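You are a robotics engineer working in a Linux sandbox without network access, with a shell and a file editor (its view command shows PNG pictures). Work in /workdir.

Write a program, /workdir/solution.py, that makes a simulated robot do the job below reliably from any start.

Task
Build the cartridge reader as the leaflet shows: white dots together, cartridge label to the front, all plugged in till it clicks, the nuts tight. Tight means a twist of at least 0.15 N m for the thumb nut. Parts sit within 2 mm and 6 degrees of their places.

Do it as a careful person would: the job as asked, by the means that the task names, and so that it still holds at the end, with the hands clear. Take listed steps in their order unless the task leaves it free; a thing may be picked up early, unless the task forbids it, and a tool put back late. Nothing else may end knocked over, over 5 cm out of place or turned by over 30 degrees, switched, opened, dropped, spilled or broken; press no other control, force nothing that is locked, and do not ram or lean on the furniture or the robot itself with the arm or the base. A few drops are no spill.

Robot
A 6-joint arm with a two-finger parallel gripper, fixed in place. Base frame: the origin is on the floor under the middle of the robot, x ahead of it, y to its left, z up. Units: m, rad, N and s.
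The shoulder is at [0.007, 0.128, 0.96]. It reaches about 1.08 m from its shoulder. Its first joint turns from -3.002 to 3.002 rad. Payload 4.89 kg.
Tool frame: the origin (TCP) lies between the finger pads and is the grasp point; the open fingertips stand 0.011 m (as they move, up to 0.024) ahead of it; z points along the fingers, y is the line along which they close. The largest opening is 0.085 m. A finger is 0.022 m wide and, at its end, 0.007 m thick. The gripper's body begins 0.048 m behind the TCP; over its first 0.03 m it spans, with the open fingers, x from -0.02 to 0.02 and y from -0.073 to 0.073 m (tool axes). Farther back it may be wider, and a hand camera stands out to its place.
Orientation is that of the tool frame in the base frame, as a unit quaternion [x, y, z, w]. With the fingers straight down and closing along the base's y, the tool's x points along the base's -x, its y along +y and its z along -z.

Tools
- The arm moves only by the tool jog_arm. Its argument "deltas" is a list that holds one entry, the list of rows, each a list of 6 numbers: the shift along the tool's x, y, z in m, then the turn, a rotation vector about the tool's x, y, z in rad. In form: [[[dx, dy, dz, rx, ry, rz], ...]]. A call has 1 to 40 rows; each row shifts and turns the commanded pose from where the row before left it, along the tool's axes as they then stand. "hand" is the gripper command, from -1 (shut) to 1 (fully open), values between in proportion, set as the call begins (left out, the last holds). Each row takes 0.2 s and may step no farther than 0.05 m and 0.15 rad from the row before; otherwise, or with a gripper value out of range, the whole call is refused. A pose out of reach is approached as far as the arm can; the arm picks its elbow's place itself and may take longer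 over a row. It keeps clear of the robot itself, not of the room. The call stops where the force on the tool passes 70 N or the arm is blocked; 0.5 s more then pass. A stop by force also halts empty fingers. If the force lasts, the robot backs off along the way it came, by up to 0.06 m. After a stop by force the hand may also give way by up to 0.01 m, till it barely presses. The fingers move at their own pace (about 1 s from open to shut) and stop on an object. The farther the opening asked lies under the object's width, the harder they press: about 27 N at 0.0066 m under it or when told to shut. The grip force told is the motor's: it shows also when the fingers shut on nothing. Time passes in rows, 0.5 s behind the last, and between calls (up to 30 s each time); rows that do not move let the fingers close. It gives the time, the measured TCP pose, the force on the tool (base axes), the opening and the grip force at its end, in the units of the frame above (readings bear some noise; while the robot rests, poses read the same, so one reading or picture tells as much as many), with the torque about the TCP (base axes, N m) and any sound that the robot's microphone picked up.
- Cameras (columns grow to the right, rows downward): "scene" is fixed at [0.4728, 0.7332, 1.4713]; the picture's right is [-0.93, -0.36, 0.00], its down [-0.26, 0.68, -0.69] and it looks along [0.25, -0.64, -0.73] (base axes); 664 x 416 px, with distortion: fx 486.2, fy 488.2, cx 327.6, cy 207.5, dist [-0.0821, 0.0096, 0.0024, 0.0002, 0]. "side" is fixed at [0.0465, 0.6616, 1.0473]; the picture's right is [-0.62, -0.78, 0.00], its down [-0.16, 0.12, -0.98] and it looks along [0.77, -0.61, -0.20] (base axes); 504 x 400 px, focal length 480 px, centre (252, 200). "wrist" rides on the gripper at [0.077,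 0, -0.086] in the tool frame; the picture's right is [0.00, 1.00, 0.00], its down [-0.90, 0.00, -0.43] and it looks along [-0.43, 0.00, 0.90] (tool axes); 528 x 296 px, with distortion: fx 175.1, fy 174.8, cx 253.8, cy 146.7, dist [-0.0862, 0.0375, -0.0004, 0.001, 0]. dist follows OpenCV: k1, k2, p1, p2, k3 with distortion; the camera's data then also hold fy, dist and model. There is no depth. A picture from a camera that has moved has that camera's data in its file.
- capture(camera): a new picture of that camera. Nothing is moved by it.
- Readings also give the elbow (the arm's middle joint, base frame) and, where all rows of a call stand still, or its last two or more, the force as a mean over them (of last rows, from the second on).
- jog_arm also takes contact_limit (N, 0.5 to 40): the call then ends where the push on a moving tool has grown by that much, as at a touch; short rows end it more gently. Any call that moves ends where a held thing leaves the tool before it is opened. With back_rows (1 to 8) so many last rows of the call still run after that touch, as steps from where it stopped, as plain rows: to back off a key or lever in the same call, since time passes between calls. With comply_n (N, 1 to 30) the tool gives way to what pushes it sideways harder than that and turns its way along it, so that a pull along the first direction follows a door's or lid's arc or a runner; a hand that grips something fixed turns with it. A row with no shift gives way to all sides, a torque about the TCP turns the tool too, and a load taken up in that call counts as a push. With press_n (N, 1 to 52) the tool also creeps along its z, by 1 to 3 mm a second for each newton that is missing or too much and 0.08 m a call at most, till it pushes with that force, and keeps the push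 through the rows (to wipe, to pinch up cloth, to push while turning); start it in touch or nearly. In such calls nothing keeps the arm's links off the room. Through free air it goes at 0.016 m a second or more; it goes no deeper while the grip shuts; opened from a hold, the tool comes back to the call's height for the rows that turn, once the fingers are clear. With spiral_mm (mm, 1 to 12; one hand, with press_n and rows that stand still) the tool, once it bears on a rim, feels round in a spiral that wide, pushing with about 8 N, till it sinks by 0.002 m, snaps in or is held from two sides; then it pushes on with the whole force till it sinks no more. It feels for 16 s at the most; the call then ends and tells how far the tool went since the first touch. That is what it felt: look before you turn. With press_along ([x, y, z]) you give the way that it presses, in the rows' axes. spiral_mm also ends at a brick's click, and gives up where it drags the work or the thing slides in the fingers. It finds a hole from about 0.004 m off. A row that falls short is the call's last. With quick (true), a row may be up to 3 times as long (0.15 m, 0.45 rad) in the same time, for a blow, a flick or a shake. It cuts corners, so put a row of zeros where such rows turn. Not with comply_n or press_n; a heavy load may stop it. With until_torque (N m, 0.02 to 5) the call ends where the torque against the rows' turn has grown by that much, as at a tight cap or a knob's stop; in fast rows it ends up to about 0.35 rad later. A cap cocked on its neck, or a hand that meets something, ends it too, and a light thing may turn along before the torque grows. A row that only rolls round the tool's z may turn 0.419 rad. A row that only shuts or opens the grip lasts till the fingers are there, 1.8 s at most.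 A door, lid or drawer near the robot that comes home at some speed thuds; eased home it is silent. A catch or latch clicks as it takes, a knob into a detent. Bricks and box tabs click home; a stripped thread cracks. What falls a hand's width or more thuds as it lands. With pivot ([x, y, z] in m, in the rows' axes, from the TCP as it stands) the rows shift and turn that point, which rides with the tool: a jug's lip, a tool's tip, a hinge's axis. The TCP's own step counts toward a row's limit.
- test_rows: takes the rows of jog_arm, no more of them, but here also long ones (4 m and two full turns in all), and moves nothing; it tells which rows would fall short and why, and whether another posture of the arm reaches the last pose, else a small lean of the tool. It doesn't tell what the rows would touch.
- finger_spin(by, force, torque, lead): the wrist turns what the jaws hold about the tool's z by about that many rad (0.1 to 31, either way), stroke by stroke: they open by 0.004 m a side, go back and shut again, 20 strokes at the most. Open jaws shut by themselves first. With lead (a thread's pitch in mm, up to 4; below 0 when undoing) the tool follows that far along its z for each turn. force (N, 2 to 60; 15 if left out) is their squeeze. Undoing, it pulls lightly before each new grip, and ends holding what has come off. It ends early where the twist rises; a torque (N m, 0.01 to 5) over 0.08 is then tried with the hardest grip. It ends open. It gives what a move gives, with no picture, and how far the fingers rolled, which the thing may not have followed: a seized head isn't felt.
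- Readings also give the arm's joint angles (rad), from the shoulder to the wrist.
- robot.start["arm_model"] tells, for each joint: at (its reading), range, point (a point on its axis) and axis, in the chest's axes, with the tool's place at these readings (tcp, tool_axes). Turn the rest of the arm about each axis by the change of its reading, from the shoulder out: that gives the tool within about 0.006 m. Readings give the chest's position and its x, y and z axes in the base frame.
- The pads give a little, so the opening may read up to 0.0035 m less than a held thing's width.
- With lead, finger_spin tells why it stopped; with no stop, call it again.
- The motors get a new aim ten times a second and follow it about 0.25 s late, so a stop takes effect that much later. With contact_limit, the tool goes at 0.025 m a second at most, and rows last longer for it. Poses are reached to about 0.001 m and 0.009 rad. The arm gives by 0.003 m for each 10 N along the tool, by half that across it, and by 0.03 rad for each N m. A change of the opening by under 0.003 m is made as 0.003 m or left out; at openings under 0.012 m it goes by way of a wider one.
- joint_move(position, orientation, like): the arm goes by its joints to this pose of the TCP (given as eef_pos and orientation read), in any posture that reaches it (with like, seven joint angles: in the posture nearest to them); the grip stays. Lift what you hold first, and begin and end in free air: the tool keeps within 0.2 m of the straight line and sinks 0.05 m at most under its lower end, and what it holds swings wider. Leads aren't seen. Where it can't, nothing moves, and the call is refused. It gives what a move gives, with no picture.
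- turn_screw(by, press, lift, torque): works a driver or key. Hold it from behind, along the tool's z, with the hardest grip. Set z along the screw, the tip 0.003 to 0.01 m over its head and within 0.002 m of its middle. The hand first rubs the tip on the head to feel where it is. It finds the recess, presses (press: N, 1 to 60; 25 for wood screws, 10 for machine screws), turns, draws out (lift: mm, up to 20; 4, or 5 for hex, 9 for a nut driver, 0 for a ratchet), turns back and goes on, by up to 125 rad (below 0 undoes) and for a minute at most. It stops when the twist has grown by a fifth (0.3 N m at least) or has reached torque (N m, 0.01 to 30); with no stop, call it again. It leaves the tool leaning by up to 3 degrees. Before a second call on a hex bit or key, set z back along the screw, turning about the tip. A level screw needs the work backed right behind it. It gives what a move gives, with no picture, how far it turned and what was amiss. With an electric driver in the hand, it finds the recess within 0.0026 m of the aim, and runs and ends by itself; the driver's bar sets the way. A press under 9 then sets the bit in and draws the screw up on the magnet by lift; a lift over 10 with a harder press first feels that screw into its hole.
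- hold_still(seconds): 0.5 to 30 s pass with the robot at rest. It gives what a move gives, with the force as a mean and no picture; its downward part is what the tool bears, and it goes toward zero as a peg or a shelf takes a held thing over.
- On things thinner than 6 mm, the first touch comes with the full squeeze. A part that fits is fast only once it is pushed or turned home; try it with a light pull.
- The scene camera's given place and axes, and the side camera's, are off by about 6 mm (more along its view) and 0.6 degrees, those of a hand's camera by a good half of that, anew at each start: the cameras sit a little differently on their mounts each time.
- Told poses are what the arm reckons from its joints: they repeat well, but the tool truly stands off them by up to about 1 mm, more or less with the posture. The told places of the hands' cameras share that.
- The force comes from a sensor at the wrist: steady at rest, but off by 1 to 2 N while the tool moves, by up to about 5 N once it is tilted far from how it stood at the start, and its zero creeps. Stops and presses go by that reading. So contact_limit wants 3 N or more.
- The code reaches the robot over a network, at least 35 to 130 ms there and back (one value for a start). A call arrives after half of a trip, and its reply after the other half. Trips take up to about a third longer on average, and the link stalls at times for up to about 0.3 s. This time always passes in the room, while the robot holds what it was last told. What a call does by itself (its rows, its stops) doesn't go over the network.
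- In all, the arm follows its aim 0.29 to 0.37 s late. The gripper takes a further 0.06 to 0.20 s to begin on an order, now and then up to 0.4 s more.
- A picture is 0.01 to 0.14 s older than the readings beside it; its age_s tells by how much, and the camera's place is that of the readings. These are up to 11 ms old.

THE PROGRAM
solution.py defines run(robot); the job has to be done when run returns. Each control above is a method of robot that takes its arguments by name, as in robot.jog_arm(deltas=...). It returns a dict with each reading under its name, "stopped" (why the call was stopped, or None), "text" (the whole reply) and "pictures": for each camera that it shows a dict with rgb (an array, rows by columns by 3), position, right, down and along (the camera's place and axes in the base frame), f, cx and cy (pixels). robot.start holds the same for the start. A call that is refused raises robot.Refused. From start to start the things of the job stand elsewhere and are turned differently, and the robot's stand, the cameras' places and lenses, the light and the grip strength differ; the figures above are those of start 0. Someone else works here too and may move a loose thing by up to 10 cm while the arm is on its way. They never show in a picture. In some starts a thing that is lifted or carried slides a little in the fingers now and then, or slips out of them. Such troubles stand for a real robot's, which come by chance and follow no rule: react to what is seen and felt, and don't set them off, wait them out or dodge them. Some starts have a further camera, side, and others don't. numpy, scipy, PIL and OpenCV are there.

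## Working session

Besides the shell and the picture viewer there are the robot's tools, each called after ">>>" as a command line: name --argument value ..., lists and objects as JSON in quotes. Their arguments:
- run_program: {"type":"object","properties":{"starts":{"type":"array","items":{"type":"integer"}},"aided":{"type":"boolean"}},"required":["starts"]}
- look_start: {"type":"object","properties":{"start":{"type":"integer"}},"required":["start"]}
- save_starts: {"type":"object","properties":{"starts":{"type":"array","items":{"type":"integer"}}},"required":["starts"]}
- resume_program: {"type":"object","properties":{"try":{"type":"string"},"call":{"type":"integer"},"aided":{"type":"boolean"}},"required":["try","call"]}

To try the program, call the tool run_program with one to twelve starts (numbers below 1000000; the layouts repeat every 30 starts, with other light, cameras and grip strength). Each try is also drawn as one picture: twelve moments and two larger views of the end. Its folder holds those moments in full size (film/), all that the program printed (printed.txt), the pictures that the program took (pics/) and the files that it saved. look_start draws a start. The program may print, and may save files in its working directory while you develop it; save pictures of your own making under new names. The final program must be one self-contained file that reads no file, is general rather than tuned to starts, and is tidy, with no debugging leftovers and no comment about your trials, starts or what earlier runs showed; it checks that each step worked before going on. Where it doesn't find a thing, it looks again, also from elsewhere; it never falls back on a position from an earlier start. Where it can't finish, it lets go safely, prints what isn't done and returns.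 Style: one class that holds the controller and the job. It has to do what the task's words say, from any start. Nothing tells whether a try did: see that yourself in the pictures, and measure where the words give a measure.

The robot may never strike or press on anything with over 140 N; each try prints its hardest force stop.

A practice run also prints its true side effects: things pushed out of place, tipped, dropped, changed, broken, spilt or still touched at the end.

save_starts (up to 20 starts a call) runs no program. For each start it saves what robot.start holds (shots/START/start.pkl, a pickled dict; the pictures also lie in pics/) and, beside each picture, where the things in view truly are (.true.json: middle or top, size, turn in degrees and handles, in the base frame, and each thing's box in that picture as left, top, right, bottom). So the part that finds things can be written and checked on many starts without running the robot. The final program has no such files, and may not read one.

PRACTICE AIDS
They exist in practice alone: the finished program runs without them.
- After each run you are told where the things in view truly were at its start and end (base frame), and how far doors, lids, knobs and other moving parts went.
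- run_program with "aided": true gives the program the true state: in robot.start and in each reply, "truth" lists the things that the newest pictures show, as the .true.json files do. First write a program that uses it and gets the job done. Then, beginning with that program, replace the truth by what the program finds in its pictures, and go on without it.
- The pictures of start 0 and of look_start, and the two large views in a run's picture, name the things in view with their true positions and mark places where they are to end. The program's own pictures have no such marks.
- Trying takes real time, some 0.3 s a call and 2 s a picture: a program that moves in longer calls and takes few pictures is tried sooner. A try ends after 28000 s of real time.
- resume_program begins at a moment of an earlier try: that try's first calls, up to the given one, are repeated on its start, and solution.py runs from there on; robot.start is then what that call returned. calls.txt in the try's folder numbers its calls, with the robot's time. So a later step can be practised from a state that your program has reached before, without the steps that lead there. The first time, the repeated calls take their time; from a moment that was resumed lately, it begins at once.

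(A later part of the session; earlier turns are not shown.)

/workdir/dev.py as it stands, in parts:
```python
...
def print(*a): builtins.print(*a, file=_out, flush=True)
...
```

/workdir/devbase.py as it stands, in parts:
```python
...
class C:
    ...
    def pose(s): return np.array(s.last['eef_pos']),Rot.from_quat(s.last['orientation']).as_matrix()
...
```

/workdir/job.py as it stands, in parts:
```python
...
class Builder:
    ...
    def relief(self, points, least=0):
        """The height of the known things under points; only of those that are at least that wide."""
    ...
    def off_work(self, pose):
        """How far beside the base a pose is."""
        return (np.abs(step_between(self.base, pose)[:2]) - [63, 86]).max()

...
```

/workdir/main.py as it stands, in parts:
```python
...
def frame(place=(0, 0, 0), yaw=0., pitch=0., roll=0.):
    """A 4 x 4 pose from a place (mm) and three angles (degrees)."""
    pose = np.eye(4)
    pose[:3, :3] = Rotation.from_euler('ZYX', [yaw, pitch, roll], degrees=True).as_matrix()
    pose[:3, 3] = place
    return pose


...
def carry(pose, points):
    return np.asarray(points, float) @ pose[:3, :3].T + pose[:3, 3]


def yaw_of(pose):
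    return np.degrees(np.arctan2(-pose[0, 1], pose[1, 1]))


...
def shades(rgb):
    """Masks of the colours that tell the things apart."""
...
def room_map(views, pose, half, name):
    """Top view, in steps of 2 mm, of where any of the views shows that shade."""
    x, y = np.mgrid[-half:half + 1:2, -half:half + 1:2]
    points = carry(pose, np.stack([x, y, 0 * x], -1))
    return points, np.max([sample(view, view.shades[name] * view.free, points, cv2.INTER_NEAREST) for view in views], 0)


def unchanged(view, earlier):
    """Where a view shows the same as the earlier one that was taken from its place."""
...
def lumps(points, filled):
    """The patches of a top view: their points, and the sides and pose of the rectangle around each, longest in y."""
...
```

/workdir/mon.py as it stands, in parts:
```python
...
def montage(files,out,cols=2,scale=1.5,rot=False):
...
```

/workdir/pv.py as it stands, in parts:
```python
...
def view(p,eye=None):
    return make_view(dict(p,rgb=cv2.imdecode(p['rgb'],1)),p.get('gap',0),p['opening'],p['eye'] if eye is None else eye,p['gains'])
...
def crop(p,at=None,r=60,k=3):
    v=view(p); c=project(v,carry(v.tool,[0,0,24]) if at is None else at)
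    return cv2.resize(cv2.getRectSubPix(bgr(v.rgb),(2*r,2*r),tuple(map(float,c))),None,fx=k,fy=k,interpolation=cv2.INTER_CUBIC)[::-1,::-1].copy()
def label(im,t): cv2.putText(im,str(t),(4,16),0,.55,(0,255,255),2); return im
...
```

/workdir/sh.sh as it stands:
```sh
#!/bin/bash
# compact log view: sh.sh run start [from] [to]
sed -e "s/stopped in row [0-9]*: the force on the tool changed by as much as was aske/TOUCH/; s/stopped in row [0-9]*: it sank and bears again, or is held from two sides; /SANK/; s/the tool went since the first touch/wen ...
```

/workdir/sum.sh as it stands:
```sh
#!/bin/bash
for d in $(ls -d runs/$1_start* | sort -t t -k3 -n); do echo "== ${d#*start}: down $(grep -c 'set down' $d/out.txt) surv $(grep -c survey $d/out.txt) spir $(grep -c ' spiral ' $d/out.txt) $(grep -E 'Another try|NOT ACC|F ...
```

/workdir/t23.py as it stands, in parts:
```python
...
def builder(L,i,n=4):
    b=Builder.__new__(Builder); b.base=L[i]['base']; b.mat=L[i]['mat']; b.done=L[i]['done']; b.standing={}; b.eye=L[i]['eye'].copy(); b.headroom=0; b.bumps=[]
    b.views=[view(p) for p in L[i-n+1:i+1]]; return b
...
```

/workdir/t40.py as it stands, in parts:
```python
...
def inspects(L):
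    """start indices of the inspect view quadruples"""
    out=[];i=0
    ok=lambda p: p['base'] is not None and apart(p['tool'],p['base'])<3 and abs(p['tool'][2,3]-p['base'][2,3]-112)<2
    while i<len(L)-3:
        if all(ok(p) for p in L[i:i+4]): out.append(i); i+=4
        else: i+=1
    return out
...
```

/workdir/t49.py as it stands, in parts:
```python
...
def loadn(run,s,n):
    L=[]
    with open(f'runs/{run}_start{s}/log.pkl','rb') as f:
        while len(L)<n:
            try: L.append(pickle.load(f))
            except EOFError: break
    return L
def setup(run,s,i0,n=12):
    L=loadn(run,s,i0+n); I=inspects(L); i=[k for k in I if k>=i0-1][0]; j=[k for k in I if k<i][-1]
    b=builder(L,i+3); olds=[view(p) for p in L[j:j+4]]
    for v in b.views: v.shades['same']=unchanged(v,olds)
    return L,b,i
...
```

>>> run_program --starts '[67,72,73,74,75,76,77,78,79,80,81,82]' --aided true

```text
start 67: the program ran to its end; ended at 1282 s after 921 calls; force stops 0; side effects: none; picture: runs/036_start67/film.png
truly, at the start (base frame, m): spacer middle [0.556, 0.042, 0.749], turned -160.0 degrees; spacer middle [0.517, 0.151, 0.745], turned -89.0 degrees; spacer middle [0.666, -0.026, 0.749], turned -166.0 degrees; spacer middle [0.516, 0.225, 0.746], turned 98.0 degrees; reader board middle [0.761, 0.371, 0.771], turned -93.0 degrees; clear cover middle [0.75, -0.079, 0.761], turned -90.0 degrees; memory chip middle [0.653, 0.251, 0.748], turned 18.0 degrees; memory chip middle [0.534, -0.012, 0.748], turned 90.0 degrees; controller module middle [0.635, 0.361, 0.751], turned -90.0 degrees; display module middle [0.521, 0.36, 0.75], turned -9.0 degrees; thumb nut middle [0.65, 0.015, 0.75], turned -37.0 degrees; thumb nut middle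 [0.635, -0.059, 0.75], turned -90.0 degrees; thumb nut middle [0.575, -0.004, 0.75], turned -90.0 degrees; thumb nut middle [0.575, -0.059, 0.75], turned -90.0 degrees; menu knob middle [0.528, -0.22, 0.747], turned 50.0 degrees; game cartridge middle [0.635, -0.126, 0.773], turned -90.0 degrees
truly, at the end (base frame, m): spacer middle [0.633, 0.211, 0.759], turned -82.0 degrees; spacer middle [0.634, 0.061, 0.759], turned -75.0 degrees; reader board middle [0.686, 0.137, 0.784], turned -90.0 degrees; clear cover middle [0.686, 0.137, 0.783], turned -90.0 degrees; memory chip middle [0.658, 0.178, 0.77], turned -90.0 degrees; memory chip middle [0.694, 0.179, 0.77], turned -90.0 degrees; controller module middle [0.694, 0.126, 0.774], turned -90.0 degrees; display module middle [0.656, 0.126, 0.774], turned -90.0 degrees; thumb nut middle [0.738, 0.061, 0.801], turned 22.0 degrees; thumb nut middle [0.738, 0.211, 0.801], turned -64.0 degrees; thumb nut middle [0.634, 0.211, 0.801], turned -82.0 degrees; thumb nut middle [0.634, 0.061, 0.801], turned -88.0 degrees; menu knob middle [0.674, 0.086, 0.8], turned 55.0 degrees; game cartridge middle [0.763, 0.115, 0.779], turned -62.0 degrees; reader base middle [0.686, 0.136, 0.772], turned -90.0 degrees; reader kit mat middle [0.675, 0.136, 0.746], turned -90.0 degrees

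start 72: the program ran to its end; ended at 950 s after 702 calls; force stops 0; side effects: none; picture: runs/036_start72/film.png
truly, at the start (base frame, m): spacer middle [0.562, 0.121, 0.749], turned 134.0 degrees; spacer middle [0.535, 0.183, 0.749], turned -165.0 degrees; spacer middle [0.593, 0.137, 0.749], turned -74.0 degrees; spacer middle [0.538, 0.228, 0.749], turned 52.0 degrees; reader board middle [0.75, 0.251, 0.771], turned -90.0 degrees; clear cover middle [0.75, -0.179, 0.761], turned -90.0 degrees; memory chip middle [0.627, 0.181, 0.748], turned 158.0 degrees; memory chip middle [0.575, 0.186, 0.748], turned 90.0 degrees; controller module middle [0.567, 0.329, 0.751], turned 169.0 degrees; display module middle [0.611, 0.265, 0.75], turned -135.0 degrees; thumb nut middle [0.635, -0.104, 0.75], turned -90.0 degrees; thumb nut middle [0.635, -0.159, 0.75], turned -90.0 degrees; thumb nut middle [0.575, -0.104, 0.75], turned -90.0 degrees; thumb nut middle [0.575, -0.159, 0.75], turned -90.0 degrees; menu knob middle [0.668, -0.294, 0.749], turned -12.0 degrees; game cartridge middle [0.635, -0.226, 0.773], turned -90.0 degrees
truly, at the end (base frame, m): spacer middle [0.738, 0.111, 0.759], turned 154.0 degrees; spacer middle [0.634, -0.039, 0.759], turned -156.0 degrees; spacer middle [0.738, -0.039, 0.759], turned -70.0 degrees; spacer middle [0.634, 0.111, 0.759], turned 43.0 degrees; reader board middle [0.686, 0.036, 0.784], turned -90.0 degrees; clear cover middle [0.686, 0.036, 0.783], turned -90.0 degrees; memory chip middle [0.658, 0.078, 0.77], turned -90.0 degrees; memory chip middle [0.694, 0.078, 0.77], turned -90.0 degrees; controller module middle [0.694, 0.026, 0.774], turned -90.0 degrees; display module middle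 [0.656, 0.026, 0.774], turned -90.0 degrees; thumb nut middle [0.633, -0.039, 0.801], turned -91.0 degrees; thumb nut middle [0.633, 0.111, 0.801], turned -73.0 degrees; thumb nut middle [0.737, 0.111, 0.801], turned -96.0 degrees; thumb nut middle [0.737, -0.039, 0.801], turned -99.0 degrees; menu knob middle [0.674, -0.014, 0.8], turned 35.0 degrees; game cartridge middle [0.726, 0.036, 0.798], turned -90.0 degrees

start 73: the program ran to its end; ended at 985 s after 703 calls; force stops 0; side effects: none; picture: runs/036_start73/film.png
truly, at the start (base frame, m): spacer middle [0.661, 0.03, 0.749], turned 119.0 degrees; spacer middle [0.633, -0.123, 0.749], turned -65.0 degrees; spacer middle [0.628, -0.013, 0.749], turned -7.0 degrees; spacer middle [0.694, 0.027, 0.749], turned 41.0 degrees; reader board middle [0.85, 0.251, 0.771], turned -90.0 degrees; clear cover middle [0.86, -0.189, 0.761], turned -72.0 degrees; memory chip middle [0.75, 0.178, 0.748], turned 51.0 degrees; memory chip middle [0.638, 0.095, 0.748], turned -22.0 degrees; controller module middle [0.735, 0.261, 0.751], turned -90.0 degrees; display module middle [0.659, 0.254, 0.75], turned -65.0 degrees; thumb nut middle [0.735, -0.104, 0.75], turned -90.0 degrees; thumb nut middle [0.721, -0.172, 0.75], turned 158.0 degrees; thumb nut middle [0.693, -0.105, 0.75], turned -128.0 degrees; thumb nut middle [0.675, -0.159, 0.75], turned -90.0 degrees; menu knob middle [0.676, -0.272, 0.751], turned 75.0 degrees; game cartridge middle [0.735, -0.226, 0.773], turned -90.0 degrees
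truly, at the end (base frame, m): spacer middle [0.734, 0.111, 0.759], turned 128.0 degrees; spacer middle [0.838, 0.111, 0.759], turned 58.0 degrees; reader board middle [0.786, 0.036, 0.784], turned -90.0 degrees; clear cover middle [0.786, 0.036, 0.783], turned -90.0 degrees; memory chip middle [0.794, 0.078, 0.77], turned -90.0 degrees; memory chip middle [0.758, 0.078, 0.77], turned -90.0 degrees; controller module middle [0.794, 0.026, 0.775], turned -90.0 degrees; display module middle [0.756, 0.026, 0.774], turned -90.0 degrees; thumb nut middle [0.837, -0.039, 0.801], turned -89.0 degrees; thumb nut middle [0.838, 0.111, 0.801], turned 164.0 degrees; thumb nut middle [0.734, 0.111, 0.801], turned -134.0 degrees; thumb nut middle [0.733, -0.039, 0.801], turned -94.0 degrees; menu knob middle [0.774, -0.014, 0.8], turned 79.0 degrees; game cartridge middle [0.826, 0.036, 0.798], turned -90.0 degrees; reader base middle [0.785, 0.036, 0.772], turned -90.0 degrees; reader kit mat middle [0.775, 0.036, 0.746], turned -90.0 degrees

start 74: the program ran to its end; ended at 1909 s after 1352 calls; force stops 0; side effects: none; picture: runs/036_start74/film.png
truly, at the start (base frame, m): spacer middle [0.59, 0.168, 0.749], turned 102.0 degrees; spacer middle [0.59, 0.059, 0.749], turned -150.0 degrees; spacer middle [0.595, -0.021, 0.749], turned 106.0 degrees; spacer middle [0.581, 0.009, 0.749], turned 100.0 degrees; reader board middle [0.804, 0.277, 0.768], turned -5.0 degrees; clear cover middle [0.8, -0.179, 0.761], turned -90.0 degrees; memory chip middle [0.685, 0.186, 0.748], turned -90.0 degrees; memory chip middle [0.587, 0.203, 0.748], turned -11.0 degrees; controller module middle [0.571, 0.284, 0.748], turned -76.0 degrees; display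 module middle [0.603, 0.351, 0.748], turned -179.0 degrees; thumb nut middle [0.685, -0.104, 0.75], turned -90.0 degrees; thumb nut middle [0.685, -0.159, 0.75], turned -90.0 degrees; thumb nut middle [0.625, -0.104, 0.75], turned -90.0 degrees; thumb nut middle [0.623, -0.142, 0.75], turned -168.0 degrees; menu knob middle [0.619, -0.294, 0.747], turned 29.0 degrees; game cartridge middle [0.685, -0.226, 0.773], turned -90.0 degrees
truly, at the end (base frame, m): spacer middle [0.684, 0.112, 0.759], turned 112.0 degrees; spacer middle [0.788, 0.112, 0.759], turned 96.0 degrees; reader board middle [0.736, 0.036, 0.784], turned -90.0 degrees; clear cover middle [0.735, 0.037, 0.783], turned -90.0 degrees; memory chip middle [0.744, 0.078, 0.77], turned -90.0 degrees; memory chip middle [0.708, 0.078, 0.77], turned -90.0 degrees; controller module middle [0.744, 0.026, 0.775], turned -90.0 degrees; display module middle [0.645, 0.078, 0.75], turned 99.0 degrees; thumb nut middle [0.683, -0.039, 0.801], turned -91.0 degrees; thumb nut middle [0.787, 0.111, 0.801], turned -71.0 degrees; thumb nut middle [0.787, -0.039, 0.801], turned 132.0 degrees; thumb nut middle [0.683, 0.111, 0.801], turned 176.0 degrees; menu knob middle [0.724, -0.014, 0.8], turned 31.0 degrees; game cartridge middle [0.809, 0.022, 0.773], turned -92.0 degrees; reader base middle [0.735, 0.036, 0.772], turned -90.0 degrees; reader kit mat middle [0.725, 0.036, 0.746], turned -90.0 degrees

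start 75: the program ran to its end; ended at 887 s after 677 calls; force stops 0; side effects: none; picture: runs/036_start75/film.png
truly, at the start (base frame, m): spacer middle [0.611, -0.021, 0.749], turned 0.0 degrees; spacer middle [0.532, -0.071, 0.749], turned 42.0 degrees; spacer middle [0.543, 0.111, 0.749], turned -147.0 degrees; spacer middle [0.586, 0.143, 0.749], turned -158.0 degrees; reader board middle [0.75, 0.301, 0.771], turned -90.0 degrees; clear cover middle [0.75, -0.129, 0.761], turned -90.0 degrees; memory chip middle [0.635, 0.236, 0.748], turned -90.0 degrees; memory chip middle [0.528, 0.007, 0.748], turned -151.0 degrees; controller module middle [0.635, 0.311, 0.751], turned -90.0 degrees; display module middle [0.531, 0.358, 0.75], turned 138.0 degrees; thumb nut middle [0.635, -0.054, 0.75], turned -90.0 degrees; thumb nut middle [0.635, -0.109, 0.75], turned -90.0 degrees; thumb nut middle [0.575, -0.054, 0.75], turned -90.0 degrees; thumb nut middle [0.588, -0.108, 0.75], turned -3.0 degrees; menu knob middle [0.598, -0.267, 0.747], turned 177.0 degrees; game cartridge middle [0.635, -0.176, 0.773], turned -90.0 degrees
truly, at the end (base frame, m): spacer middle [0.739, 0.011, 0.759], turned -16.0 degrees; spacer middle [0.634, 0.011, 0.759], turned 44.0 degrees; spacer middle [0.738, 0.161, 0.759], turned -115.0 degrees; spacer middle [0.634, 0.161, 0.759], turned -123.0 degrees; reader board middle [0.686, 0.086, 0.784], turned -90.0 degrees; clear cover middle [0.686, 0.086, 0.783], turned -90.0 degrees; memory chip middle [0.658, 0.128, 0.77], turned -90.0 degrees; memory chip middle [0.694, 0.128, 0.77], turned -90.0 degrees; controller module middle [0.694, 0.076, 0.774], turned -90.0 degrees; display module middle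 [0.656, 0.076, 0.774], turned -90.0 degrees; thumb nut middle [0.738, 0.011, 0.801], turned -86.0 degrees; thumb nut middle [0.738, 0.161, 0.801], turned -69.0 degrees; thumb nut middle [0.634, 0.161, 0.801], turned -88.0 degrees; thumb nut middle [0.634, 0.011, 0.801], turned -4.0 degrees; menu knob middle [0.674, 0.036, 0.8], turned 164.0 degrees; game cartridge middle [0.727, 0.086, 0.798], turned -90.0 degrees

start 76: the program ran to its end; ended at 1139 s after 816 calls; force stops 0; side effects: none; picture: runs/036_start76/film.png
truly, at the start (base frame, m): spacer middle [0.604, 0.172, 0.749], turned -138.0 degrees; spacer middle [0.638, 0.01, 0.749], turned 143.0 degrees; spacer middle [0.571, 0.047, 0.747], turned 71.0 degrees; spacer middle [0.584, -0.015, 0.749], turned -57.0 degrees; reader board middle [0.8, 0.301, 0.771], turned -90.0 degrees; clear cover middle [0.8, -0.129, 0.761], turned -90.0 degrees; memory chip middle [0.67, 0.234, 0.748], turned -99.0 degrees; memory chip middle [0.591, 0.262, 0.748], turned -31.0 degrees; controller module middle [0.711, 0.305, 0.751], turned -86.0 degrees; display module middle [0.589, 0.395, 0.75], turned -66.0 degrees; thumb nut middle [0.685, -0.054, 0.75], turned -90.0 degrees; thumb nut middle [0.685, -0.109, 0.75], turned -90.0 degrees; thumb nut middle [0.64, -0.038, 0.75], turned -34.0 degrees; thumb nut middle [0.638, -0.109, 0.75], turned -159.0 degrees; menu knob middle [0.688, -0.243, 0.749], turned -112.0 degrees; game cartridge middle [0.685, -0.176, 0.773], turned -90.0 degrees
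truly, at the end (base frame, m): spacer middle [0.789, 0.012, 0.759], turned -135.0 degrees; spacer middle [0.685, 0.012, 0.759], turned 145.0 degrees; spacer middle [0.789, 0.162, 0.759], turned 43.0 degrees; spacer middle [0.685, 0.161, 0.759], turned -53.0 degrees; reader board middle [0.737, 0.087, 0.784], turned -90.0 degrees; clear cover middle [0.737, 0.087, 0.783], turned -90.0 degrees; memory chip middle [0.745, 0.129, 0.77], turned -90.0 degrees; memory chip middle [0.709, 0.129, 0.77], turned -90.0 degrees; controller module middle [0.745, 0.077, 0.774], turned -90.0 degrees; display module middle [0.707, 0.076, 0.774], turned -90.0 degrees; thumb nut middle [0.684, 0.162, 0.801], turned -83.0 degrees; thumb nut middle [0.788, 0.162, 0.801], turned -62.0 degrees; thumb nut middle [0.788, 0.012, 0.801], turned -40.0 degrees; thumb nut middle [0.684, 0.012, 0.801], turned -152.0 degrees; menu knob middle [0.725, 0.037, 0.8], turned -53.0 degrees; game cartridge middle [0.777, 0.087, 0.798], turned -90.0 degrees

start 77: the program ran to its end; ended at 1108 s after 814 calls; force stops 0; side effects: none; picture: runs/036_start77/film.png
truly, at the start (base frame, m): spacer middle [0.698, 0.081, 0.749], turned -61.0 degrees; spacer middle [0.694, 0.003, 0.749], turned -7.0 degrees; spacer middle [0.728, 0.251, 0.749], turned 25.0 degrees; spacer middle [0.743, 0.066, 0.749], turned -143.0 degrees; reader board middle [0.9, 0.351, 0.771], turned -90.0 degrees; clear cover middle [0.887, -0.067, 0.761], turned -98.0 degrees; memory chip middle [0.771, 0.259, 0.748], turned -178.0 degrees; memory chip middle [0.667, 0.285, 0.746], turned -125.0 degrees; controller module middle [0.785, 0.361, 0.751], turned -90.0 degrees; display module middle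 [0.671, 0.394, 0.748], turned 67.0 degrees; thumb nut middle [0.785, -0.004, 0.75], turned -90.0 degrees; thumb nut middle [0.785, -0.059, 0.75], turned -90.0 degrees; thumb nut middle [0.725, -0.004, 0.75], turned -90.0 degrees; thumb nut middle [0.71, -0.053, 0.75], turned 56.0 degrees; menu knob middle [0.704, -0.103, 0.751], turned 54.0 degrees; game cartridge middle [0.785, -0.126, 0.773], turned -90.0 degrees
truly, at the end (base frame, m): spacer middle [0.888, 0.211, 0.759], turned -67.0 degrees; spacer middle [0.784, 0.061, 0.759], turned 23.0 degrees; spacer middle [0.888, 0.061, 0.759], turned -151.0 degrees; reader board middle [0.836, 0.136, 0.784], turned -90.0 degrees; clear cover middle [0.836, 0.136, 0.783], turned -90.0 degrees; memory chip middle [0.844, 0.178, 0.77], turned -90.0 degrees; memory chip middle [0.808, 0.178, 0.77], turned -90.0 degrees; controller module middle [0.844, 0.126, 0.775], turned -90.0 degrees; display module middle [0.806, 0.126, 0.774], turned -90.0 degrees; thumb nut middle [0.888, 0.061, 0.801], turned -80.0 degrees; thumb nut middle [0.888, 0.211, 0.801], turned -91.0 degrees; thumb nut middle [0.784, 0.211, 0.801], turned -79.0 degrees; thumb nut middle [0.784, 0.061, 0.801], turned 52.0 degrees; menu knob middle [0.824, 0.086, 0.8], turned -166.0 degrees; game cartridge middle [0.876, 0.136, 0.798], turned -90.0 degrees; reader base middle [0.836, 0.136, 0.772], turned -90.0 degrees

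start 78: the program ran to its end; ended at 1078 s after 782 calls; force stops 0; side effects: none; picture: runs/036_start78/film.png
truly, at the start (base frame, m): spacer middle [0.621, -0.077, 0.747], turned 158.0 degrees; spacer middle [0.677, 0.138, 0.749], turned -121.0 degrees; spacer middle [0.709, -0.073, 0.749], turned -75.0 degrees; spacer middle [0.636, 0.14, 0.749], turned -149.0 degrees; reader board middle [0.876, 0.328, 0.769], turned 172.0 degrees; clear cover middle [0.85, -0.179, 0.761], turned -90.0 degrees; memory chip middle [0.801, 0.151, 0.748], turned -160.0 degrees; memory chip middle [0.631, 0.019, 0.748], turned -11.0 degrees; controller module middle [0.747, 0.309, 0.751], turned 129.0 degrees; display module middle [0.632, 0.27, 0.75], turned -1.0 degrees; thumb nut middle [0.75, -0.115, 0.75], turned 44.0 degrees; thumb nut middle [0.735, -0.159, 0.75], turned -90.0 degrees; thumb nut middle [0.675, -0.104, 0.75], turned -90.0 degrees; thumb nut middle [0.686, -0.173, 0.75], turned -31.0 degrees; menu knob middle [0.693, -0.339, 0.747], turned 114.0 degrees; game cartridge middle [0.735, -0.226, 0.773], turned -90.0 degrees
truly, at the end (base frame, m): spacer middle [0.735, -0.038, 0.759], turned 137.0 degrees; spacer middle [0.734, 0.112, 0.759], turned -112.0 degrees; spacer middle [0.838, 0.112, 0.759], turned -86.0 degrees; spacer middle [0.839, -0.038, 0.759], turned -153.0 degrees; reader board middle [0.786, 0.037, 0.784], turned -90.0 degrees; clear cover middle [0.786, 0.037, 0.783], turned -90.0 degrees; memory chip middle [0.794, 0.079, 0.77], turned -90.0 degrees; memory chip middle [0.758, 0.079, 0.77], turned -90.0 degrees; controller module middle [0.794, 0.027, 0.774], turned -90.0 degrees; display module middle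 [0.756, 0.027, 0.774], turned -90.0 degrees; thumb nut middle [0.734, -0.038, 0.801], turned 40.0 degrees; thumb nut middle [0.838, 0.112, 0.801], turned -41.0 degrees; thumb nut middle [0.734, 0.112, 0.801], turned -92.0 degrees; thumb nut middle [0.838, -0.038, 0.801], turned -28.0 degrees; menu knob middle [0.774, -0.013, 0.8], turned 120.0 degrees; game cartridge middle [0.826, 0.037, 0.798], turned -90.0 degrees

start 79: the program ran to its end; ended at 1392 s after 949 calls; force stops 0; side effects: none; picture: runs/036_start79/film.png
truly, at the start (base frame, m): spacer middle [0.495, 0.251, 0.749], turned -119.0 degrees; spacer middle [0.527, 0.169, 0.749], turned -95.0 degrees; spacer middle [0.595, 0.296, 0.749], turned 99.0 degrees; spacer middle [0.479, 0.084, 0.749], turned 158.0 degrees; reader board middle [0.71, 0.322, 0.771], turned -42.0 degrees; clear cover middle [0.7, -0.129, 0.761], turned -90.0 degrees; memory chip middle [0.593, 0.222, 0.748], turned 44.0 degrees; memory chip middle [0.475, 0.156, 0.746], turned -71.0 degrees; controller module middle [0.47, 0.336, 0.75], turned 49.0 degrees; display module middle [0.525, 0.311, 0.75], turned -90.0 degrees; thumb nut middle [0.585, -0.054, 0.75], turned -90.0 degrees; thumb nut middle [0.585, -0.109, 0.75], turned -90.0 degrees; thumb nut middle [0.528, -0.044, 0.75], turned 7.0 degrees; thumb nut middle [0.525, -0.109, 0.75], turned -90.0 degrees; menu knob middle [0.501, -0.147, 0.751], turned -176.0 degrees; game cartridge middle [0.585, -0.176, 0.773], turned -90.0 degrees
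truly, at the end (base frame, m): spacer middle [0.689, 0.161, 0.759], turned -118.0 degrees; spacer middle [0.585, 0.011, 0.759], turned -157.0 degrees; spacer middle [0.689, 0.011, 0.759], turned 98.0 degrees; spacer middle [0.585, 0.161, 0.759], turned 151.0 degrees; reader board middle [0.637, 0.085, 0.784], turned -90.0 degrees; clear cover middle [0.626, 0.077, 0.797], turned -88.0 degrees; memory chip middle [0.645, 0.127, 0.77], turned -90.0 degrees; memory chip middle [0.609, 0.127, 0.77], turned -90.0 degrees; controller module middle [0.645, 0.075, 0.774], turned -90.0 degrees; display module middle [0.607, 0.075, 0.774], turned -90.0 degrees; thumb nut middle [0.586, -0.054, 0.75], turned -90.0 degrees; thumb nut middle [0.586, -0.109, 0.75], turned -90.0 degrees; thumb nut middle [0.529, -0.044, 0.75], turned 7.0 degrees; thumb nut middle [0.526, -0.109, 0.75], turned -90.0 degrees; menu knob middle [0.502, -0.147, 0.751], turned -176.0 degrees; game cartridge middle [0.586, -0.176, 0.773], turned -90.0 degrees

start 80: the program ran to its end; ended at 1037 s after 769 calls; force stops 0; side effects: none; picture: runs/036_start80/film.png
truly, at the start (base frame, m): spacer middle [0.542, 0.121, 0.749], turned -171.0 degrees; spacer middle [0.52, 0.186, 0.748], turned 140.0 degrees; spacer middle [0.563, 0.201, 0.749], turned -99.0 degrees; spacer middle [0.518, 0.338, 0.747], turned -80.0 degrees; reader board middle [0.75, 0.401, 0.771], turned -90.0 degrees; clear cover middle [0.75, -0.029, 0.761], turned -90.0 degrees; memory chip middle [0.635, 0.336, 0.748], turned -90.0 degrees; memory chip middle [0.594, 0.341, 0.748], turned -116.0 degrees; controller module middle [0.522, 0.407, 0.748], turned -95.0 degrees; display module middle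 [0.599, 0.413, 0.75], turned 125.0 degrees; thumb nut middle [0.635, 0.046, 0.75], turned -90.0 degrees; thumb nut middle [0.635, -0.009, 0.75], turned -90.0 degrees; thumb nut middle [0.575, 0.046, 0.75], turned -90.0 degrees; thumb nut middle [0.588, -0.012, 0.75], turned -152.0 degrees; menu knob middle [0.594, -0.178, 0.747], turned 124.0 degrees; game cartridge middle [0.635, -0.076, 0.773], turned -90.0 degrees
truly, at the end (base frame, m): spacer middle [0.738, 0.262, 0.759], turned -172.0 degrees; spacer middle [0.634, 0.262, 0.759], turned 171.0 degrees; spacer middle [0.738, 0.112, 0.759], turned -104.0 degrees; spacer middle [0.634, 0.112, 0.759], turned -41.0 degrees; reader board middle [0.686, 0.186, 0.784], turned -90.0 degrees; clear cover middle [0.686, 0.186, 0.783], turned -90.0 degrees; memory chip middle [0.694, 0.228, 0.77], turned -90.0 degrees; memory chip middle [0.658, 0.228, 0.77], turned -90.0 degrees; controller module middle [0.694, 0.176, 0.774], turned -90.0 degrees; display module middle [0.656, 0.176, 0.773], turned -90.0 degrees; thumb nut middle [0.737, 0.111, 0.801], turned -77.0 degrees; thumb nut middle [0.738, 0.261, 0.801], turned -64.0 degrees; thumb nut middle [0.634, 0.262, 0.801], turned -77.0 degrees; thumb nut middle [0.633, 0.112, 0.801], turned -154.0 degrees; menu knob middle [0.674, 0.136, 0.8], turned 122.0 degrees; game cartridge middle [0.727, 0.186, 0.798], turned -90.0 degrees

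start 81: the program ran to its end; ended at 1007 s after 716 calls; force stops 0; side effects: none; picture: runs/036_start81/film.png
truly, at the start (base frame, m): spacer middle [0.632, 0.102, 0.749], turned 94.0 degrees; spacer middle [0.617, -0.018, 0.745], turned -103.0 degrees; spacer middle [0.632, 0.048, 0.749], turned 93.0 degrees; spacer middle [0.675, -0.01, 0.749], turned 54.0 degrees; reader board middle [0.85, 0.201, 0.771], turned -90.0 degrees; clear cover middle [0.854, -0.202, 0.761], turned -173.0 degrees; memory chip middle [0.751, 0.156, 0.748], turned -36.0 degrees; memory chip middle [0.645, -0.067, 0.748], turned -167.0 degrees; controller module middle [0.636, 0.277, 0.751], turned -50.0 degrees; display module middle [0.706, 0.222, 0.75], turned -103.0 degrees; thumb nut middle [0.735, -0.154, 0.75], turned -90.0 degrees; thumb nut middle [0.735, -0.209, 0.75], turned -90.0 degrees; thumb nut middle [0.675, -0.154, 0.75], turned -90.0 degrees; thumb nut middle [0.675, -0.209, 0.75], turned -90.0 degrees; menu knob middle [0.675, -0.343, 0.749], turned 107.0 degrees; game cartridge middle [0.735, -0.276, 0.773], turned -90.0 degrees
truly, at the end (base frame, m): spacer middle [0.838, -0.089, 0.759], turned 94.0 degrees; spacer middle [0.734, 0.061, 0.759], turned -123.0 degrees; spacer middle [0.734, -0.089, 0.759], turned 103.0 degrees; reader board middle [0.786, -0.014, 0.784], turned -90.0 degrees; clear cover middle [0.786, -0.014, 0.783], turned -90.0 degrees; memory chip middle [0.794, 0.028, 0.77], turned -90.0 degrees; memory chip middle [0.758, 0.028, 0.77], turned -90.0 degrees; controller module middle [0.794, -0.024, 0.774], turned -90.0 degrees; display module middle [0.756, -0.024, 0.774], turned -90.0 degrees; thumb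 nut middle [0.734, 0.061, 0.801], turned -90.0 degrees; thumb nut middle [0.838, 0.061, 0.801], turned -73.0 degrees; thumb nut middle [0.838, -0.089, 0.801], turned -92.0 degrees; thumb nut middle [0.734, -0.089, 0.801], turned -98.0 degrees; menu knob middle [0.774, -0.064, 0.8], turned 164.0 degrees; game cartridge middle [0.826, -0.014, 0.798], turned -90.0 degrees; reader base middle [0.786, -0.014, 0.772], turned -90.0 degrees

start 82: the program ran to its end; ended at 957 s after 695 calls; force stops 0; side effects: none; picture: runs/036_start82/film.png
truly, at the start (base frame, m): spacer middle [0.583, 0.007, 0.749], turned -149.0 degrees; spacer middle [0.62, 0.045, 0.749], turned 176.0 degrees; spacer middle [0.583, 0.179, 0.749], turned -162.0 degrees; spacer middle [0.577, -0.14, 0.749], turned -88.0 degrees; reader board middle [0.814, 0.239, 0.771], turned -64.0 degrees; clear cover middle [0.8, -0.229, 0.761], turned -90.0 degrees; memory chip middle [0.678, 0.167, 0.748], turned -30.0 degrees; memory chip middle [0.616, 0.1, 0.748], turned -27.0 degrees; controller module middle [0.593, 0.259, 0.751], turned -180.0 degrees; display module middle [0.625, 0.211, 0.75], turned -90.0 degrees; thumb nut middle [0.679, -0.137, 0.75], turned 125.0 degrees; thumb nut middle [0.685, -0.209, 0.75], turned -90.0 degrees; thumb nut middle [0.625, -0.154, 0.75], turned -90.0 degrees; thumb nut middle [0.625, -0.209, 0.75], turned -90.0 degrees; menu knob middle [0.586, -0.328, 0.751], turned 51.0 degrees; game cartridge middle [0.685, -0.276, 0.773], turned -90.0 degrees
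truly, at the end (base frame, m): spacer middle [0.683, -0.088, 0.759], turned -148.0 degrees; spacer middle [0.684, 0.061, 0.759], turned 145.0 degrees; spacer middle [0.788, 0.061, 0.759], turned -153.0 degrees; spacer middle [0.787, -0.089, 0.759], turned -98.0 degrees; reader board middle [0.736, -0.014, 0.784], turned -90.0 degrees; clear cover middle [0.736, -0.014, 0.783], turned -90.0 degrees; memory chip middle [0.744, 0.028, 0.77], turned -90.0 degrees; memory chip middle [0.708, 0.028, 0.77], turned -90.0 degrees; controller module middle [0.743, -0.024, 0.775], turned -90.0 degrees; display module middle [0.706, -0.024, 0.774], turned -90.0 degrees; thumb nut middle [0.683, 0.062, 0.801], turned 178.0 degrees; thumb nut middle [0.787, 0.061, 0.801], turned -76.0 degrees; thumb nut middle [0.787, -0.089, 0.801], turned -98.0 degrees; thumb nut middle [0.683, -0.088, 0.801], turned -101.0 degrees; menu knob middle [0.723, -0.064, 0.8], turned 52.0 degrees; game cartridge middle [0.776, -0.014, 0.798], turned -90.0 degrees
```

```bash
cd /workdir; ./sum.sh 036 | cut -c1-420
```

```text
== 67: down 9 surv 4 spir 0 display: injected drop.|NA inf|cartridge: injected drop.|NA inf|Not finished: the cartridge wasn't found.|
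== 72: down 2 surv 1 spir 1 display: injected drop.|NA inf|cover: injected drop.|NA inf|FINISHED|
== 73: down 0 surv 2 spir 0 cover: injected drop.|NA inf|knob: injected drop.|NA inf|FINISHED|
== 74: down 6 surv 5 spir 0 display: injected drop.|NA inf|display: the grip missed it.|NA inf|display: the grip missed it.|NA inf|display: the grip missed it.|NA inf|display: the grip missed it.|NA inf|display: the grip missed it.|NA inf|display: the grip missed it.|NA inf|display: the grip missed it.|NA inf|display: the grip missed it.|NA inf|display: the fingers met something.|NA inf|display: the grip missed it.|N
== 75: down 0 surv 1 spir 0 spacer: injected drop.|NA inf|board: it wouldn't go into its place.|cartridge: injected drop.|NA inf|FINISHED|
== 76: down 6 surv 1 spir 0 display: injected drop.|NA inf|cover: injected drop.|NA inf|FINISHED|
== 77: down 5 surv 1 spir 0 cover: injected drop.|NA inf|nut: the grip missed it.|NA inf|knob: injected drop.|NA inf|FINISHED|
== 78: down 2 surv 2 spir 0 board: injected drop.|NA inf|chip: the grip missed it.|NA inf|nut: injected drop.|NA inf|nut: it slipped out of the fingers.|FINISHED|
== 79: down 2 surv 1 spir 0 cover: injected drop.|NA 16.8|NA 17.2|NA 17.3|NA 17.2|NA 18.4|NA 18.3|NA 17.1|NA 17.8|NA 18.4|NA 18.1|NA 18.0|NA 18.1|NA 18.0|NA 17.9|NA 18.1|NA 17.9|NA 18.1|NA 21.2|NA 21.2|NA 20.8|NA 21.1|NA 21.0|NA 20.7|Not finished: the cover couldn't be put in its place.|
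== 80: down 4 surv 1 spir 1 board: injected drop.|NA inf|nut: injected drop.|NA inf|FINISHED|
== 81: down 2 surv 1 spir 0 cover: injected drop.|NA inf|knob: injected drop.|NA inf|FINISHED|
== 82: down 0 surv 2 spir 2 cover: injected drop.|NA inf|knob: injected drop.|NA inf|FINISHED|
```

```bash
cd /workdir; f(){ ./sh.sh 036 $1 $2 $3 | cut -c1-200; }; g(){ n=$(grep -n "INJECTED $2" runs/036_start$1/out.txt | head -1 | cut -d: -f1); echo "== $1"; f $1 $n $((n+$3)); }; g 67 cartridge 12; g 74 display 22; g 79 cover 26
```

```text
== 67
1118 p216 INJECTED cartridge 0.82
Another try at the cartridge: injected drop.
1131 p219 track base cover [-0.05 0.05 -0.1 ] 0.4
1131 p219 score cartridge 0 0.62
 NOT ACCEPTED inf [(array([ 77., -21., 35.]), -62.0, 127)]
1147 p228 survey
1185 p242 survey
1234 p260 survey
Not finished: the cartridge wasn't found.
== 74
474 p103 INJECTED display 0.62
Another try at the display: injected drop.
488 p106 track base board [-0.04 -0.04 -0.02] 0.2
 NOT ACCEPTED inf [(array([-94., 43., 7.]), 100.0, 0)]
496 p110 stray display [652.4 71.5 763.8] yaw 0.1 tilt 80.0 | err [11.4 -7.5 13.8] yaw 170 true tilt 0
506 p110 gripped display [652.4 71.5 763.8] yaw 0.1 tilt 80.0 | err [11.4 -7.5 13.8] yaw 170 true tilt 0 0.0 12.3 [-17. 0. 21. 62. 62. 74.]
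Another try at the display: the grip missed it.
521 p114 track base board [-0.2 0.01 0.01] 0.1
 NOT ACCEPTED inf [(array([-94., 43., 7.]), 100.0, 0)]
529 p118 stray display [651.2 70.5 763.8] yaw 0.1 tilt 80.0 | err [10.2 -8.5 13.8] yaw 170 true tilt 0
540 p118 gripped display [651.2 70.5 763.8] yaw 0.1 tilt 80.0 | err [10.2 -8.5 13.8] yaw 170 true tilt 0 0.0 12.3 [-17. 4. 21. 62. 62. 74.]
Another try at the display: the grip missed it.
555 p122 track base board [0.08 0.08 0.03] -0.0
 NOT ACCEPTED inf [(array([-94., 43., 7.]), 100.0, 0)]
563 p126 stray display [651.3 70.6 763.8] yaw 0.1 tilt 80.0 | err [10.3 -8.4 13.8] yaw 170 true tilt 0
574 p126 gripped display [651.3 70.6 763.8] yaw 0.1 tilt 80.0 | err [10.3 -8.4 13.8] yaw 170 true tilt 0 0.0 12.3 [-17. -4. 21. 62. 62. 74.]
Another try at the display: the grip missed it.
589 p130 track base board [ 0.1 0. -0.04] 0.2
 NOT ACCEPTED inf [(array([-94., 43., 7.]), 100.0, 0)]
596 p134 stray display [652.3 70.8 763.8] yaw 0.1 tilt 80.0 | err [11.3 -8.2 13.8] yaw 170 true tilt 0
607 p134 gripped display [652.3 70.8 763.8] yaw 0.1 tilt 80.0 | err [11.3 -8.2 13.8] yaw 170 true tilt 0 0.0 12.3 [-17. -8. 21. 62. 62. 74.]
Another try at the display: the grip missed it.
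622 p138 track base board [ 0.07 -0.05 0.05] -0.0
== 79
580 p127 INJECTED cover 0.94
Another try at the cover: injected drop.
594 p130 track base cover [ 6.9 -11.34 -0.11] 15.1
594 p130 sits cover [643.7 74.9 797.5] yaw -0.2 tilt 1.4 | err [ 0.7 -1.1 -0.5] yaw -0 true tilt 1 [ 0.3 0.4 15.1 -0. ]
 NOT ACCEPTED 16.8 [(array([-0., 2., 54.]), -90.0, 1)]
607 p130 gripped cover [643.7 74.9 797.5] yaw -0.2 tilt 1.4 | err [ 0.7 -1.1 -0.5] yaw -0 true tilt 1 18.8 18.7 [ 0. -0. -0. 0. -0. 180.]
 608 #446 {lim: 4} [684.7 75.1 828.8] [0.4, -0.2, 0.1] [0.05, 0.01, 0.0] w18.8 ['TOUCH']
608 p130 touch cover 14.9
 610 #447 {P: 8} [685. 75. 828.5] [-0.5, -0.2, 6.9] [0.15, 0.29, 0.05] w18.8 []
610 p130 plain cover [ 1. 2. -14.6 1.2 -0.7 -0.3]
 611 #448 {lim: 4} [684.9 75. 828.4] [0.5, -0.5, -0.1] [0.08, 0.05, 0.02] w18.8 ['TOUCH']
611 p130 touch cover 14.5
 613 #449 {P: 11} [685.1 75. 828.3] [1.2, 0.7, 11.1] [0.17, 0.37, -0.03] w18.8 []
613 p130 plain cover [ -0.2 -0.2 -14.4 0.1 0.1 0.2]
 614 #450 {lim: 4} [685.2 75. 828.6] [0.8, -0.4, 1.8] [0.07, 0.09, 0.03] w18.8 ['TOUCH']
614 p130 touch cover 14.7
 617 #451 {P: 14} [685.2 75. 828.2] [1.2, -1.5, 13.6] [0.18, 0.39, 0.0] w18.8 []
617 p130 plain cover [ -0.2 -0.2 -14.3 -0.1 0.1 -0. ]
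 618 #452 {lim: 4} [685.2 75. 828.4] [-0.1, -0.5, 3.0] [-0.05, 0.06, 0.04] w18.8 ['TOUCH']
618 p130 touch cover 14.5
 620 #453 {P: 17} [685.1 75.1 828.1] [1.2, -2.0, 16.5] [0.28, 0.48, -0.02] w19.1 []
620 p130 plain cover [ -0. -0.4 -14.2 -0.2 -0. 0. ]
633 p134 track base cover [-0.91 0.28 0.38] 15.1
633 p134 sits cover [643. 75. 797.9] yaw 0.2 tilt 1.5 | err [ 0. -0. -0.1] yaw 0 true tilt 2 [ 0.5 0.2 15.1 -0. ]
 NOT ACCEPTED 17.2 [(array([ 1., 0., 54.]), -90.0, 2)]
643 p134 gripped cover [643. 75. 797.9] yaw 0.2 tilt 1.5 | err [ 0. -0. -0.1] yaw 0 true tilt 2 18.8 18.7 [ 0. 0. -0. 0. 0. 180.]
 644 #469 {lim: 4} [683.5 76.4 830.2] [0.2, 0.3, 0.4] [0.02, -0.03, 0.01] w18.8 ['TOUCH']
```

```bash
cd /workdir; f(){ ./sh.sh 036 $1 $2 $3 | grep -v "track base"| cut -c1-190; }; n=$(grep -n "wouldn't go" runs/036_start75/out.txt | head -1 | cut -d: -f1); f 75 $((n-16)) $((n+6)); echo; n=$(grep -n "slipped" runs/036_start78/out.txt | head -1 | cut -d: -f1); f 78 $((n-8)) $((n+6)); echo; n=$(grep -n "INJECTED display" runs/036_start76/out.txt | head -1 | cut -d: -f1); f 76 $n $((n+20))
```

```text
323 p81 slide board [-0.1 -0.1 0. -0.2 0.1 -0.1]
 327 #243 {lim: 4} [725. 86.4 801.5] [-0.4, -0.9, -1.1] [-0.01, -0.03, -0.03] w16.0 ['TOUCH']
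327 p81 touch board 9.9
 329 #244 {P: 8} [725.3 86.3 796.9] [-4.6, -3.4, 6.7] [0.19, 0.03, -0.03] w16.0 []
329 p81 plain board [ 0.5 -0.1 -5.3 -0.2 -0.2 0. ]
 330 #245 {lim: 4} [725.2 86.4 797. ] [-0.4, -0.5, 0.5] [0.07, 0.0, -0.01] w16.0 ['TOUCH']
330 p81 touch board 5.4
 332 #246 {P: 11} [725.3 86.3 796.8] [-3.3, 0.0, 11.0] [0.08, 0.09, -0.04] w16.0 []
332 p81 plain board [-0. 0. -5.2 -0.1 0.1 0. ]
334 p81 touch board 5.2
 336 #248 {P: 14} [725.4 86.3 796.8] [-3.7, -0.2, 13.0] [0.07, 0.15, -0.04] w16.0 []
336 p81 plain board [-0. -0.1 -5.2 -0. 0. 0. ]
 337 #249 {lim: 4} [725.3 86.3 797. ] [-0.3, -0.3, 0.9] [0.09, -0.06, -0.03] w16.0 ['TOUCH']
337 p81 touch board 5.4
 339 #250 {P: 17} [725.5 86.2 796.8] [-4.3, 0.0, 15.4] [0.09, 0.13, -0.04] w16.0 []
339 p81 plain board [ 0.1 -0.1 -5.2 0.2 0. -0. ]
Another try at the board: it wouldn't go into its place.
353 p85 sits board [685.4 86.8 783.7] yaw 0.2 tilt 0.0 | err [-0.6 0.8 -0.3] yaw 0 true tilt 0 [-0. -0. 0.4 -0. ]
353 p85 done board [685.4 86.8 783.4] yaw 0.2 tilt 0.0 | err [-0.6 0.8 -0.6] yaw 0 true tilt 0
== step 6 after call 263 time 353 cpu 25
361 p89 found chip [528. 7.5 748. ] yaw -61.4 tilt 0.0 | err [0. 0.5 0. ] yaw -0 true tilt 0

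911 p194 sits nut [838.1 -37.6 801.4] yaw 0.2 tilt 0.0 | err [0.1 0.4 0.4] yaw 0 true tilt 0 [ 0.2 -0.6 4.8 0. ]
911 p194 done nut [837.8 -37. 796.6] yaw 0.2 tilt 0.0 | err [-0.2 1. -4.4] yaw 0 true tilt 0
== step 14 after call 664 time 911 cpu 48
918 p198 free nut [ 750.5 -113.8 750.4] yaw -0.1 tilt 4.5 | err [0.5 1.2 0.4] yaw 0 true tilt 0
918 p198 found nut [ 750.6 -114.2 750.4] yaw -0.1 tilt 0.0 | err [0.6 0.8 0.4] yaw 0 true tilt 0
930 p198 gripped nut [ 750.6 -114.2 750.4] yaw -104.8 tilt 0.0 | err [0.6 0.8 0.4] yaw 0 true tilt 0 20.4 20.0 [ 0. -0. 0. 0. -0. 0.]
930 p199 first nut [-0. 0.6] True
 934 #680 {} [733.6 -37.7 842.2] [-0.8, 0.5, 0.8] [-0.06, -0.14, -0.01] w0.0 ['stopped in row 3: the held thing left the tool; the commanded pose is ']
Another try at the nut: it slipped out of the fingers.
948 p203 score nut 0.67 0.0
948 p203 sits nut [734.2 -37.8 801.8] yaw 0.2 tilt 0.0 | err [0.2 0.2 0.8] yaw 0 true tilt 0 [ 0.4 -0.5 5.2 -0. ]
948 p203 done nut [733.9 -37.3 796.6] yaw 0.2 tilt 0.0 | err [-0.1 0.7 -4.4] yaw 0 true tilt 0
== step 15 after call 691 time 948 cpu 49
956 p207 free knob [ 693.5 -338.8 747.8] yaw -0.0 tilt 1.1 | err [0.5 0.2 0.8] yaw 0 true tilt 0

494 p108 INJECTED display 0.46
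Another try at the display: injected drop.
 NOT ACCEPTED inf [(array([-107., 119., 7.]), -69.0, 180)]
514 p115 lump display [629. 205.5 746. ] yaw 21.8 tilt 0.0 | err [-0. 0.5 -4. ] yaw 1 true tilt 180 32 46 0.86 0.2
522 p119 lump display [629.3 205.3 746. ] yaw 21.8 tilt 0.0 | err [ 0.3 0.3 -4. ] yaw 1 true tilt 180 31 47 0.87 -0.0
522 p119 found display [629.3 205.3 749.3] yaw 21.8 tilt 180.0 | err [ 0.3 0.3 -0.7] yaw 1 true tilt 180
533 p119 gripped display [629.3 205.3 749.3] yaw 21.8 tilt 180.0 | err [ 0.3 0.3 -0.7] yaw 1 true tilt 180 42.0 42.0 [ 0. 0. 38. -127. 127. 0.]
546 p120 set down display [610.1 286.5 749.3] yaw 165.1 tilt 180.0 | err [ -70.9 0.5 -117.7] yaw 151 true tilt 180
560 p120 gripped display [610.1 286.5 749.3] yaw 165.1 tilt 180.0 | err [ -70.9 0.5 -117.7] yaw 151 true tilt 180 42.0 42.0 [ 0. -13. 40. -105. 105. 36.]
 571 #406 {lim: 4} [588.8 292.5 766.5] [-1.3, -2.2, 1.3] [0.09, -0.18, 0.41] w42.0 ['TOUCH']
571 p120 set down display [609.8 286.6 755.8] yaw 165.1 tilt 77.0 | err [ -71.2 0.6 -111.2] yaw 151 true tilt 180
585 p120 gripped display [609.8 286.6 756.6] yaw 165.1 tilt 90.0 | err [ -71.2 0.6 -110.4] yaw 151 true tilt 180 42.0 42.0 [ -0. -18. 16. -62. 62. 74.]
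 595 #420 {lim: 4} [595.4 290.9 764.5] [-1.2, -1.4, 0.9] [0.08, -0.13, 0.25] w42.0 ['TOUCH']
595 p120 set down display [610. 286.6 752.2] yaw 165.1 tilt 20.0 | err [ -71. 0.6 -114.8] yaw 151 true tilt 180
610 p124 found display [609.7 286.9 748.8] yaw 165.7 tilt 0.0 | err [-0.3 -0.1 -1.2] yaw -0 true tilt 0
623 p124 gripped display [609.7 286.9 748.8] yaw 165.7 tilt 0.0 | err [-0.3 -0.1 -1.2] yaw -0 true tilt 0 26.7 26.8 [ 0. -0. 0. 0. -0. 180.]
623 p125 first display [0.1 1. ] True
633 p126 slide display [ 0.1 1. 0. -0. -0. -0. ]
 636 #446 {lim: 4} [705.7 77.1 802.9] [-1.0, -0.3, -0.3] [0.03, -0.13, 0.01] w26.7 ['TOUCH']
636 p126 touch display [-0.3 -0.3 -7.3 -0.2 0.1 0.2]
```

```bash
cd /workdir; export OPENBLAS_NUM_THREADS=1; cat > t51.py <<'E'
from t49 import *
L,b,i=setup('036',67,216)
c=carry(b.base,[77,-21,35]); top=b.relief(b.base[:3,3],100); print(top-b.base[2,3])
for name in ('same','notorange'):
  for v in b.views: v.shades['notorange']=1-cv2.morphologyEx(np.uint8(v.shades['orange']),cv2.MORPH_CLOSE,np.ones((15,15),np.uint8))
  for h in top+np.arange(-10,27,4):
    points,same=room_map(b.views,frame([*b.base[:2,3],h]),130,name)
    print('   ',round(h-top),[((l.pose[:2,3]-c[:2]).round().tolist(),round(l.width),round(l.length),round(yaw_of(l.pose)),round(b.off_work(l.pose))) for l in lumps(points,same==0) if b.off_work(l.pose)<30])
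montage([label(crop(p,c,60,3),'') for p in L[i:i+4]],'v/a.png',4,1)
E
python t51.py
```

```text
Traceback (most recent call last):
  File "/workdir/t51.py", line 2, in <module>
    L,b,i=setup('036',67,216)
          ~~~~~^^^^^^^^^^^^^^
  File "/workdir/t49.py", line 10, in setup
    L=loadn(run,s,i0+n); I=inspects(L); i=[k for k in I if k>=i0-1][0]; j=[k for k in I if k<i][-1]
                                          ~~~~~~~~~~~~~~~~~~~~~~~~~^^^
IndexError: list index out of range
```

View /workdir/v/a.png

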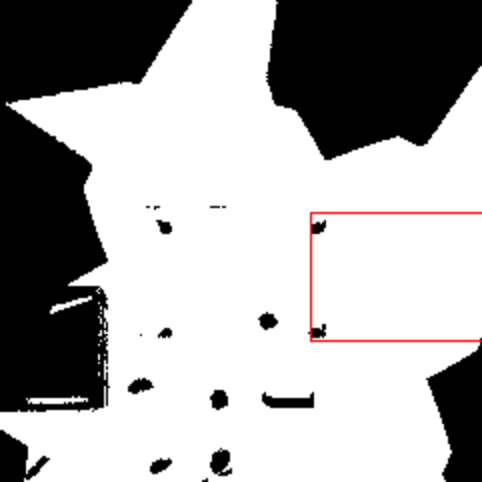

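```bash
cd /workdir; export OPENBLAS_NUM_THREADS=1; cat > t51.py <<'E'
from t49 import *
L=loadn('036',67,232); print(len(L),inspects(L)[-4:],[(i,(L[i]['tool']-L[i]['base'])[:3,3].round()) for i in range(208,224)])
i=216; b=builder(L,i+3); j=[k for k in inspects(L) if k<i-1][-1]; olds=[view(p) for p in L[j:j+4]]
for v in b.views: v.shades['same']=unchanged(v,olds)
c=carry(b.base,[77,-21,35]); top=b.relief(b.base[:3,3],100); print(top-b.base[2,3])
for name in ('same',):
  for h in top+np.arange(-10,27,4):
    points,same=room_map(b.views,frame([*b.base[:2,3],h]),130,name)
    print('   ',round(h-top),[((l.pose[:2,3]-c[:2]).round().tolist(),round(l.width),round(l.length),round(yaw_of(l.pose)),round(b.off_work(l.pose))) for l in lumps(points,same==0) if b.off_work(l.pose)<30])
montage([label(crop(p,c,60,3),'') for p in L[i:i+4]],'v/a.png',4,1)
E
python t51.py
```

```text
232 [177, 187, 197, 207] [(208, array([ -0.,   1., 112.])), (209, array([ -0.,  -1., 112.])), (210, array([ -0.,  -0., 112.])), (211, array([ -51., -263.,   82.])), (212, array([ -51., -263.,   82.])), (213, array([ -51., -263.,   82.])), (214, array([ -51., -263.,   82.])), (215, array([ -50., -262.,   66.])), (216, array([  0.,  -0., 115.])), (217, array([ -1.,   0., 112.])), (218, array([ -1.,   0., 112.])), (219, array([ -1.,   0., 112.])), (220, array([ 32., -24., 112.])), (221, array([ 32., -24., 112.])), (222, array([ 32., -24., 112.])), (223, array([ 32., -24., 112.]))]
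45.200000000000045
    -10 []
    -6 []
    -2 []
    2 []
    6 []
    10 []
    14 []
    18 []
    22 []
    26 []
```

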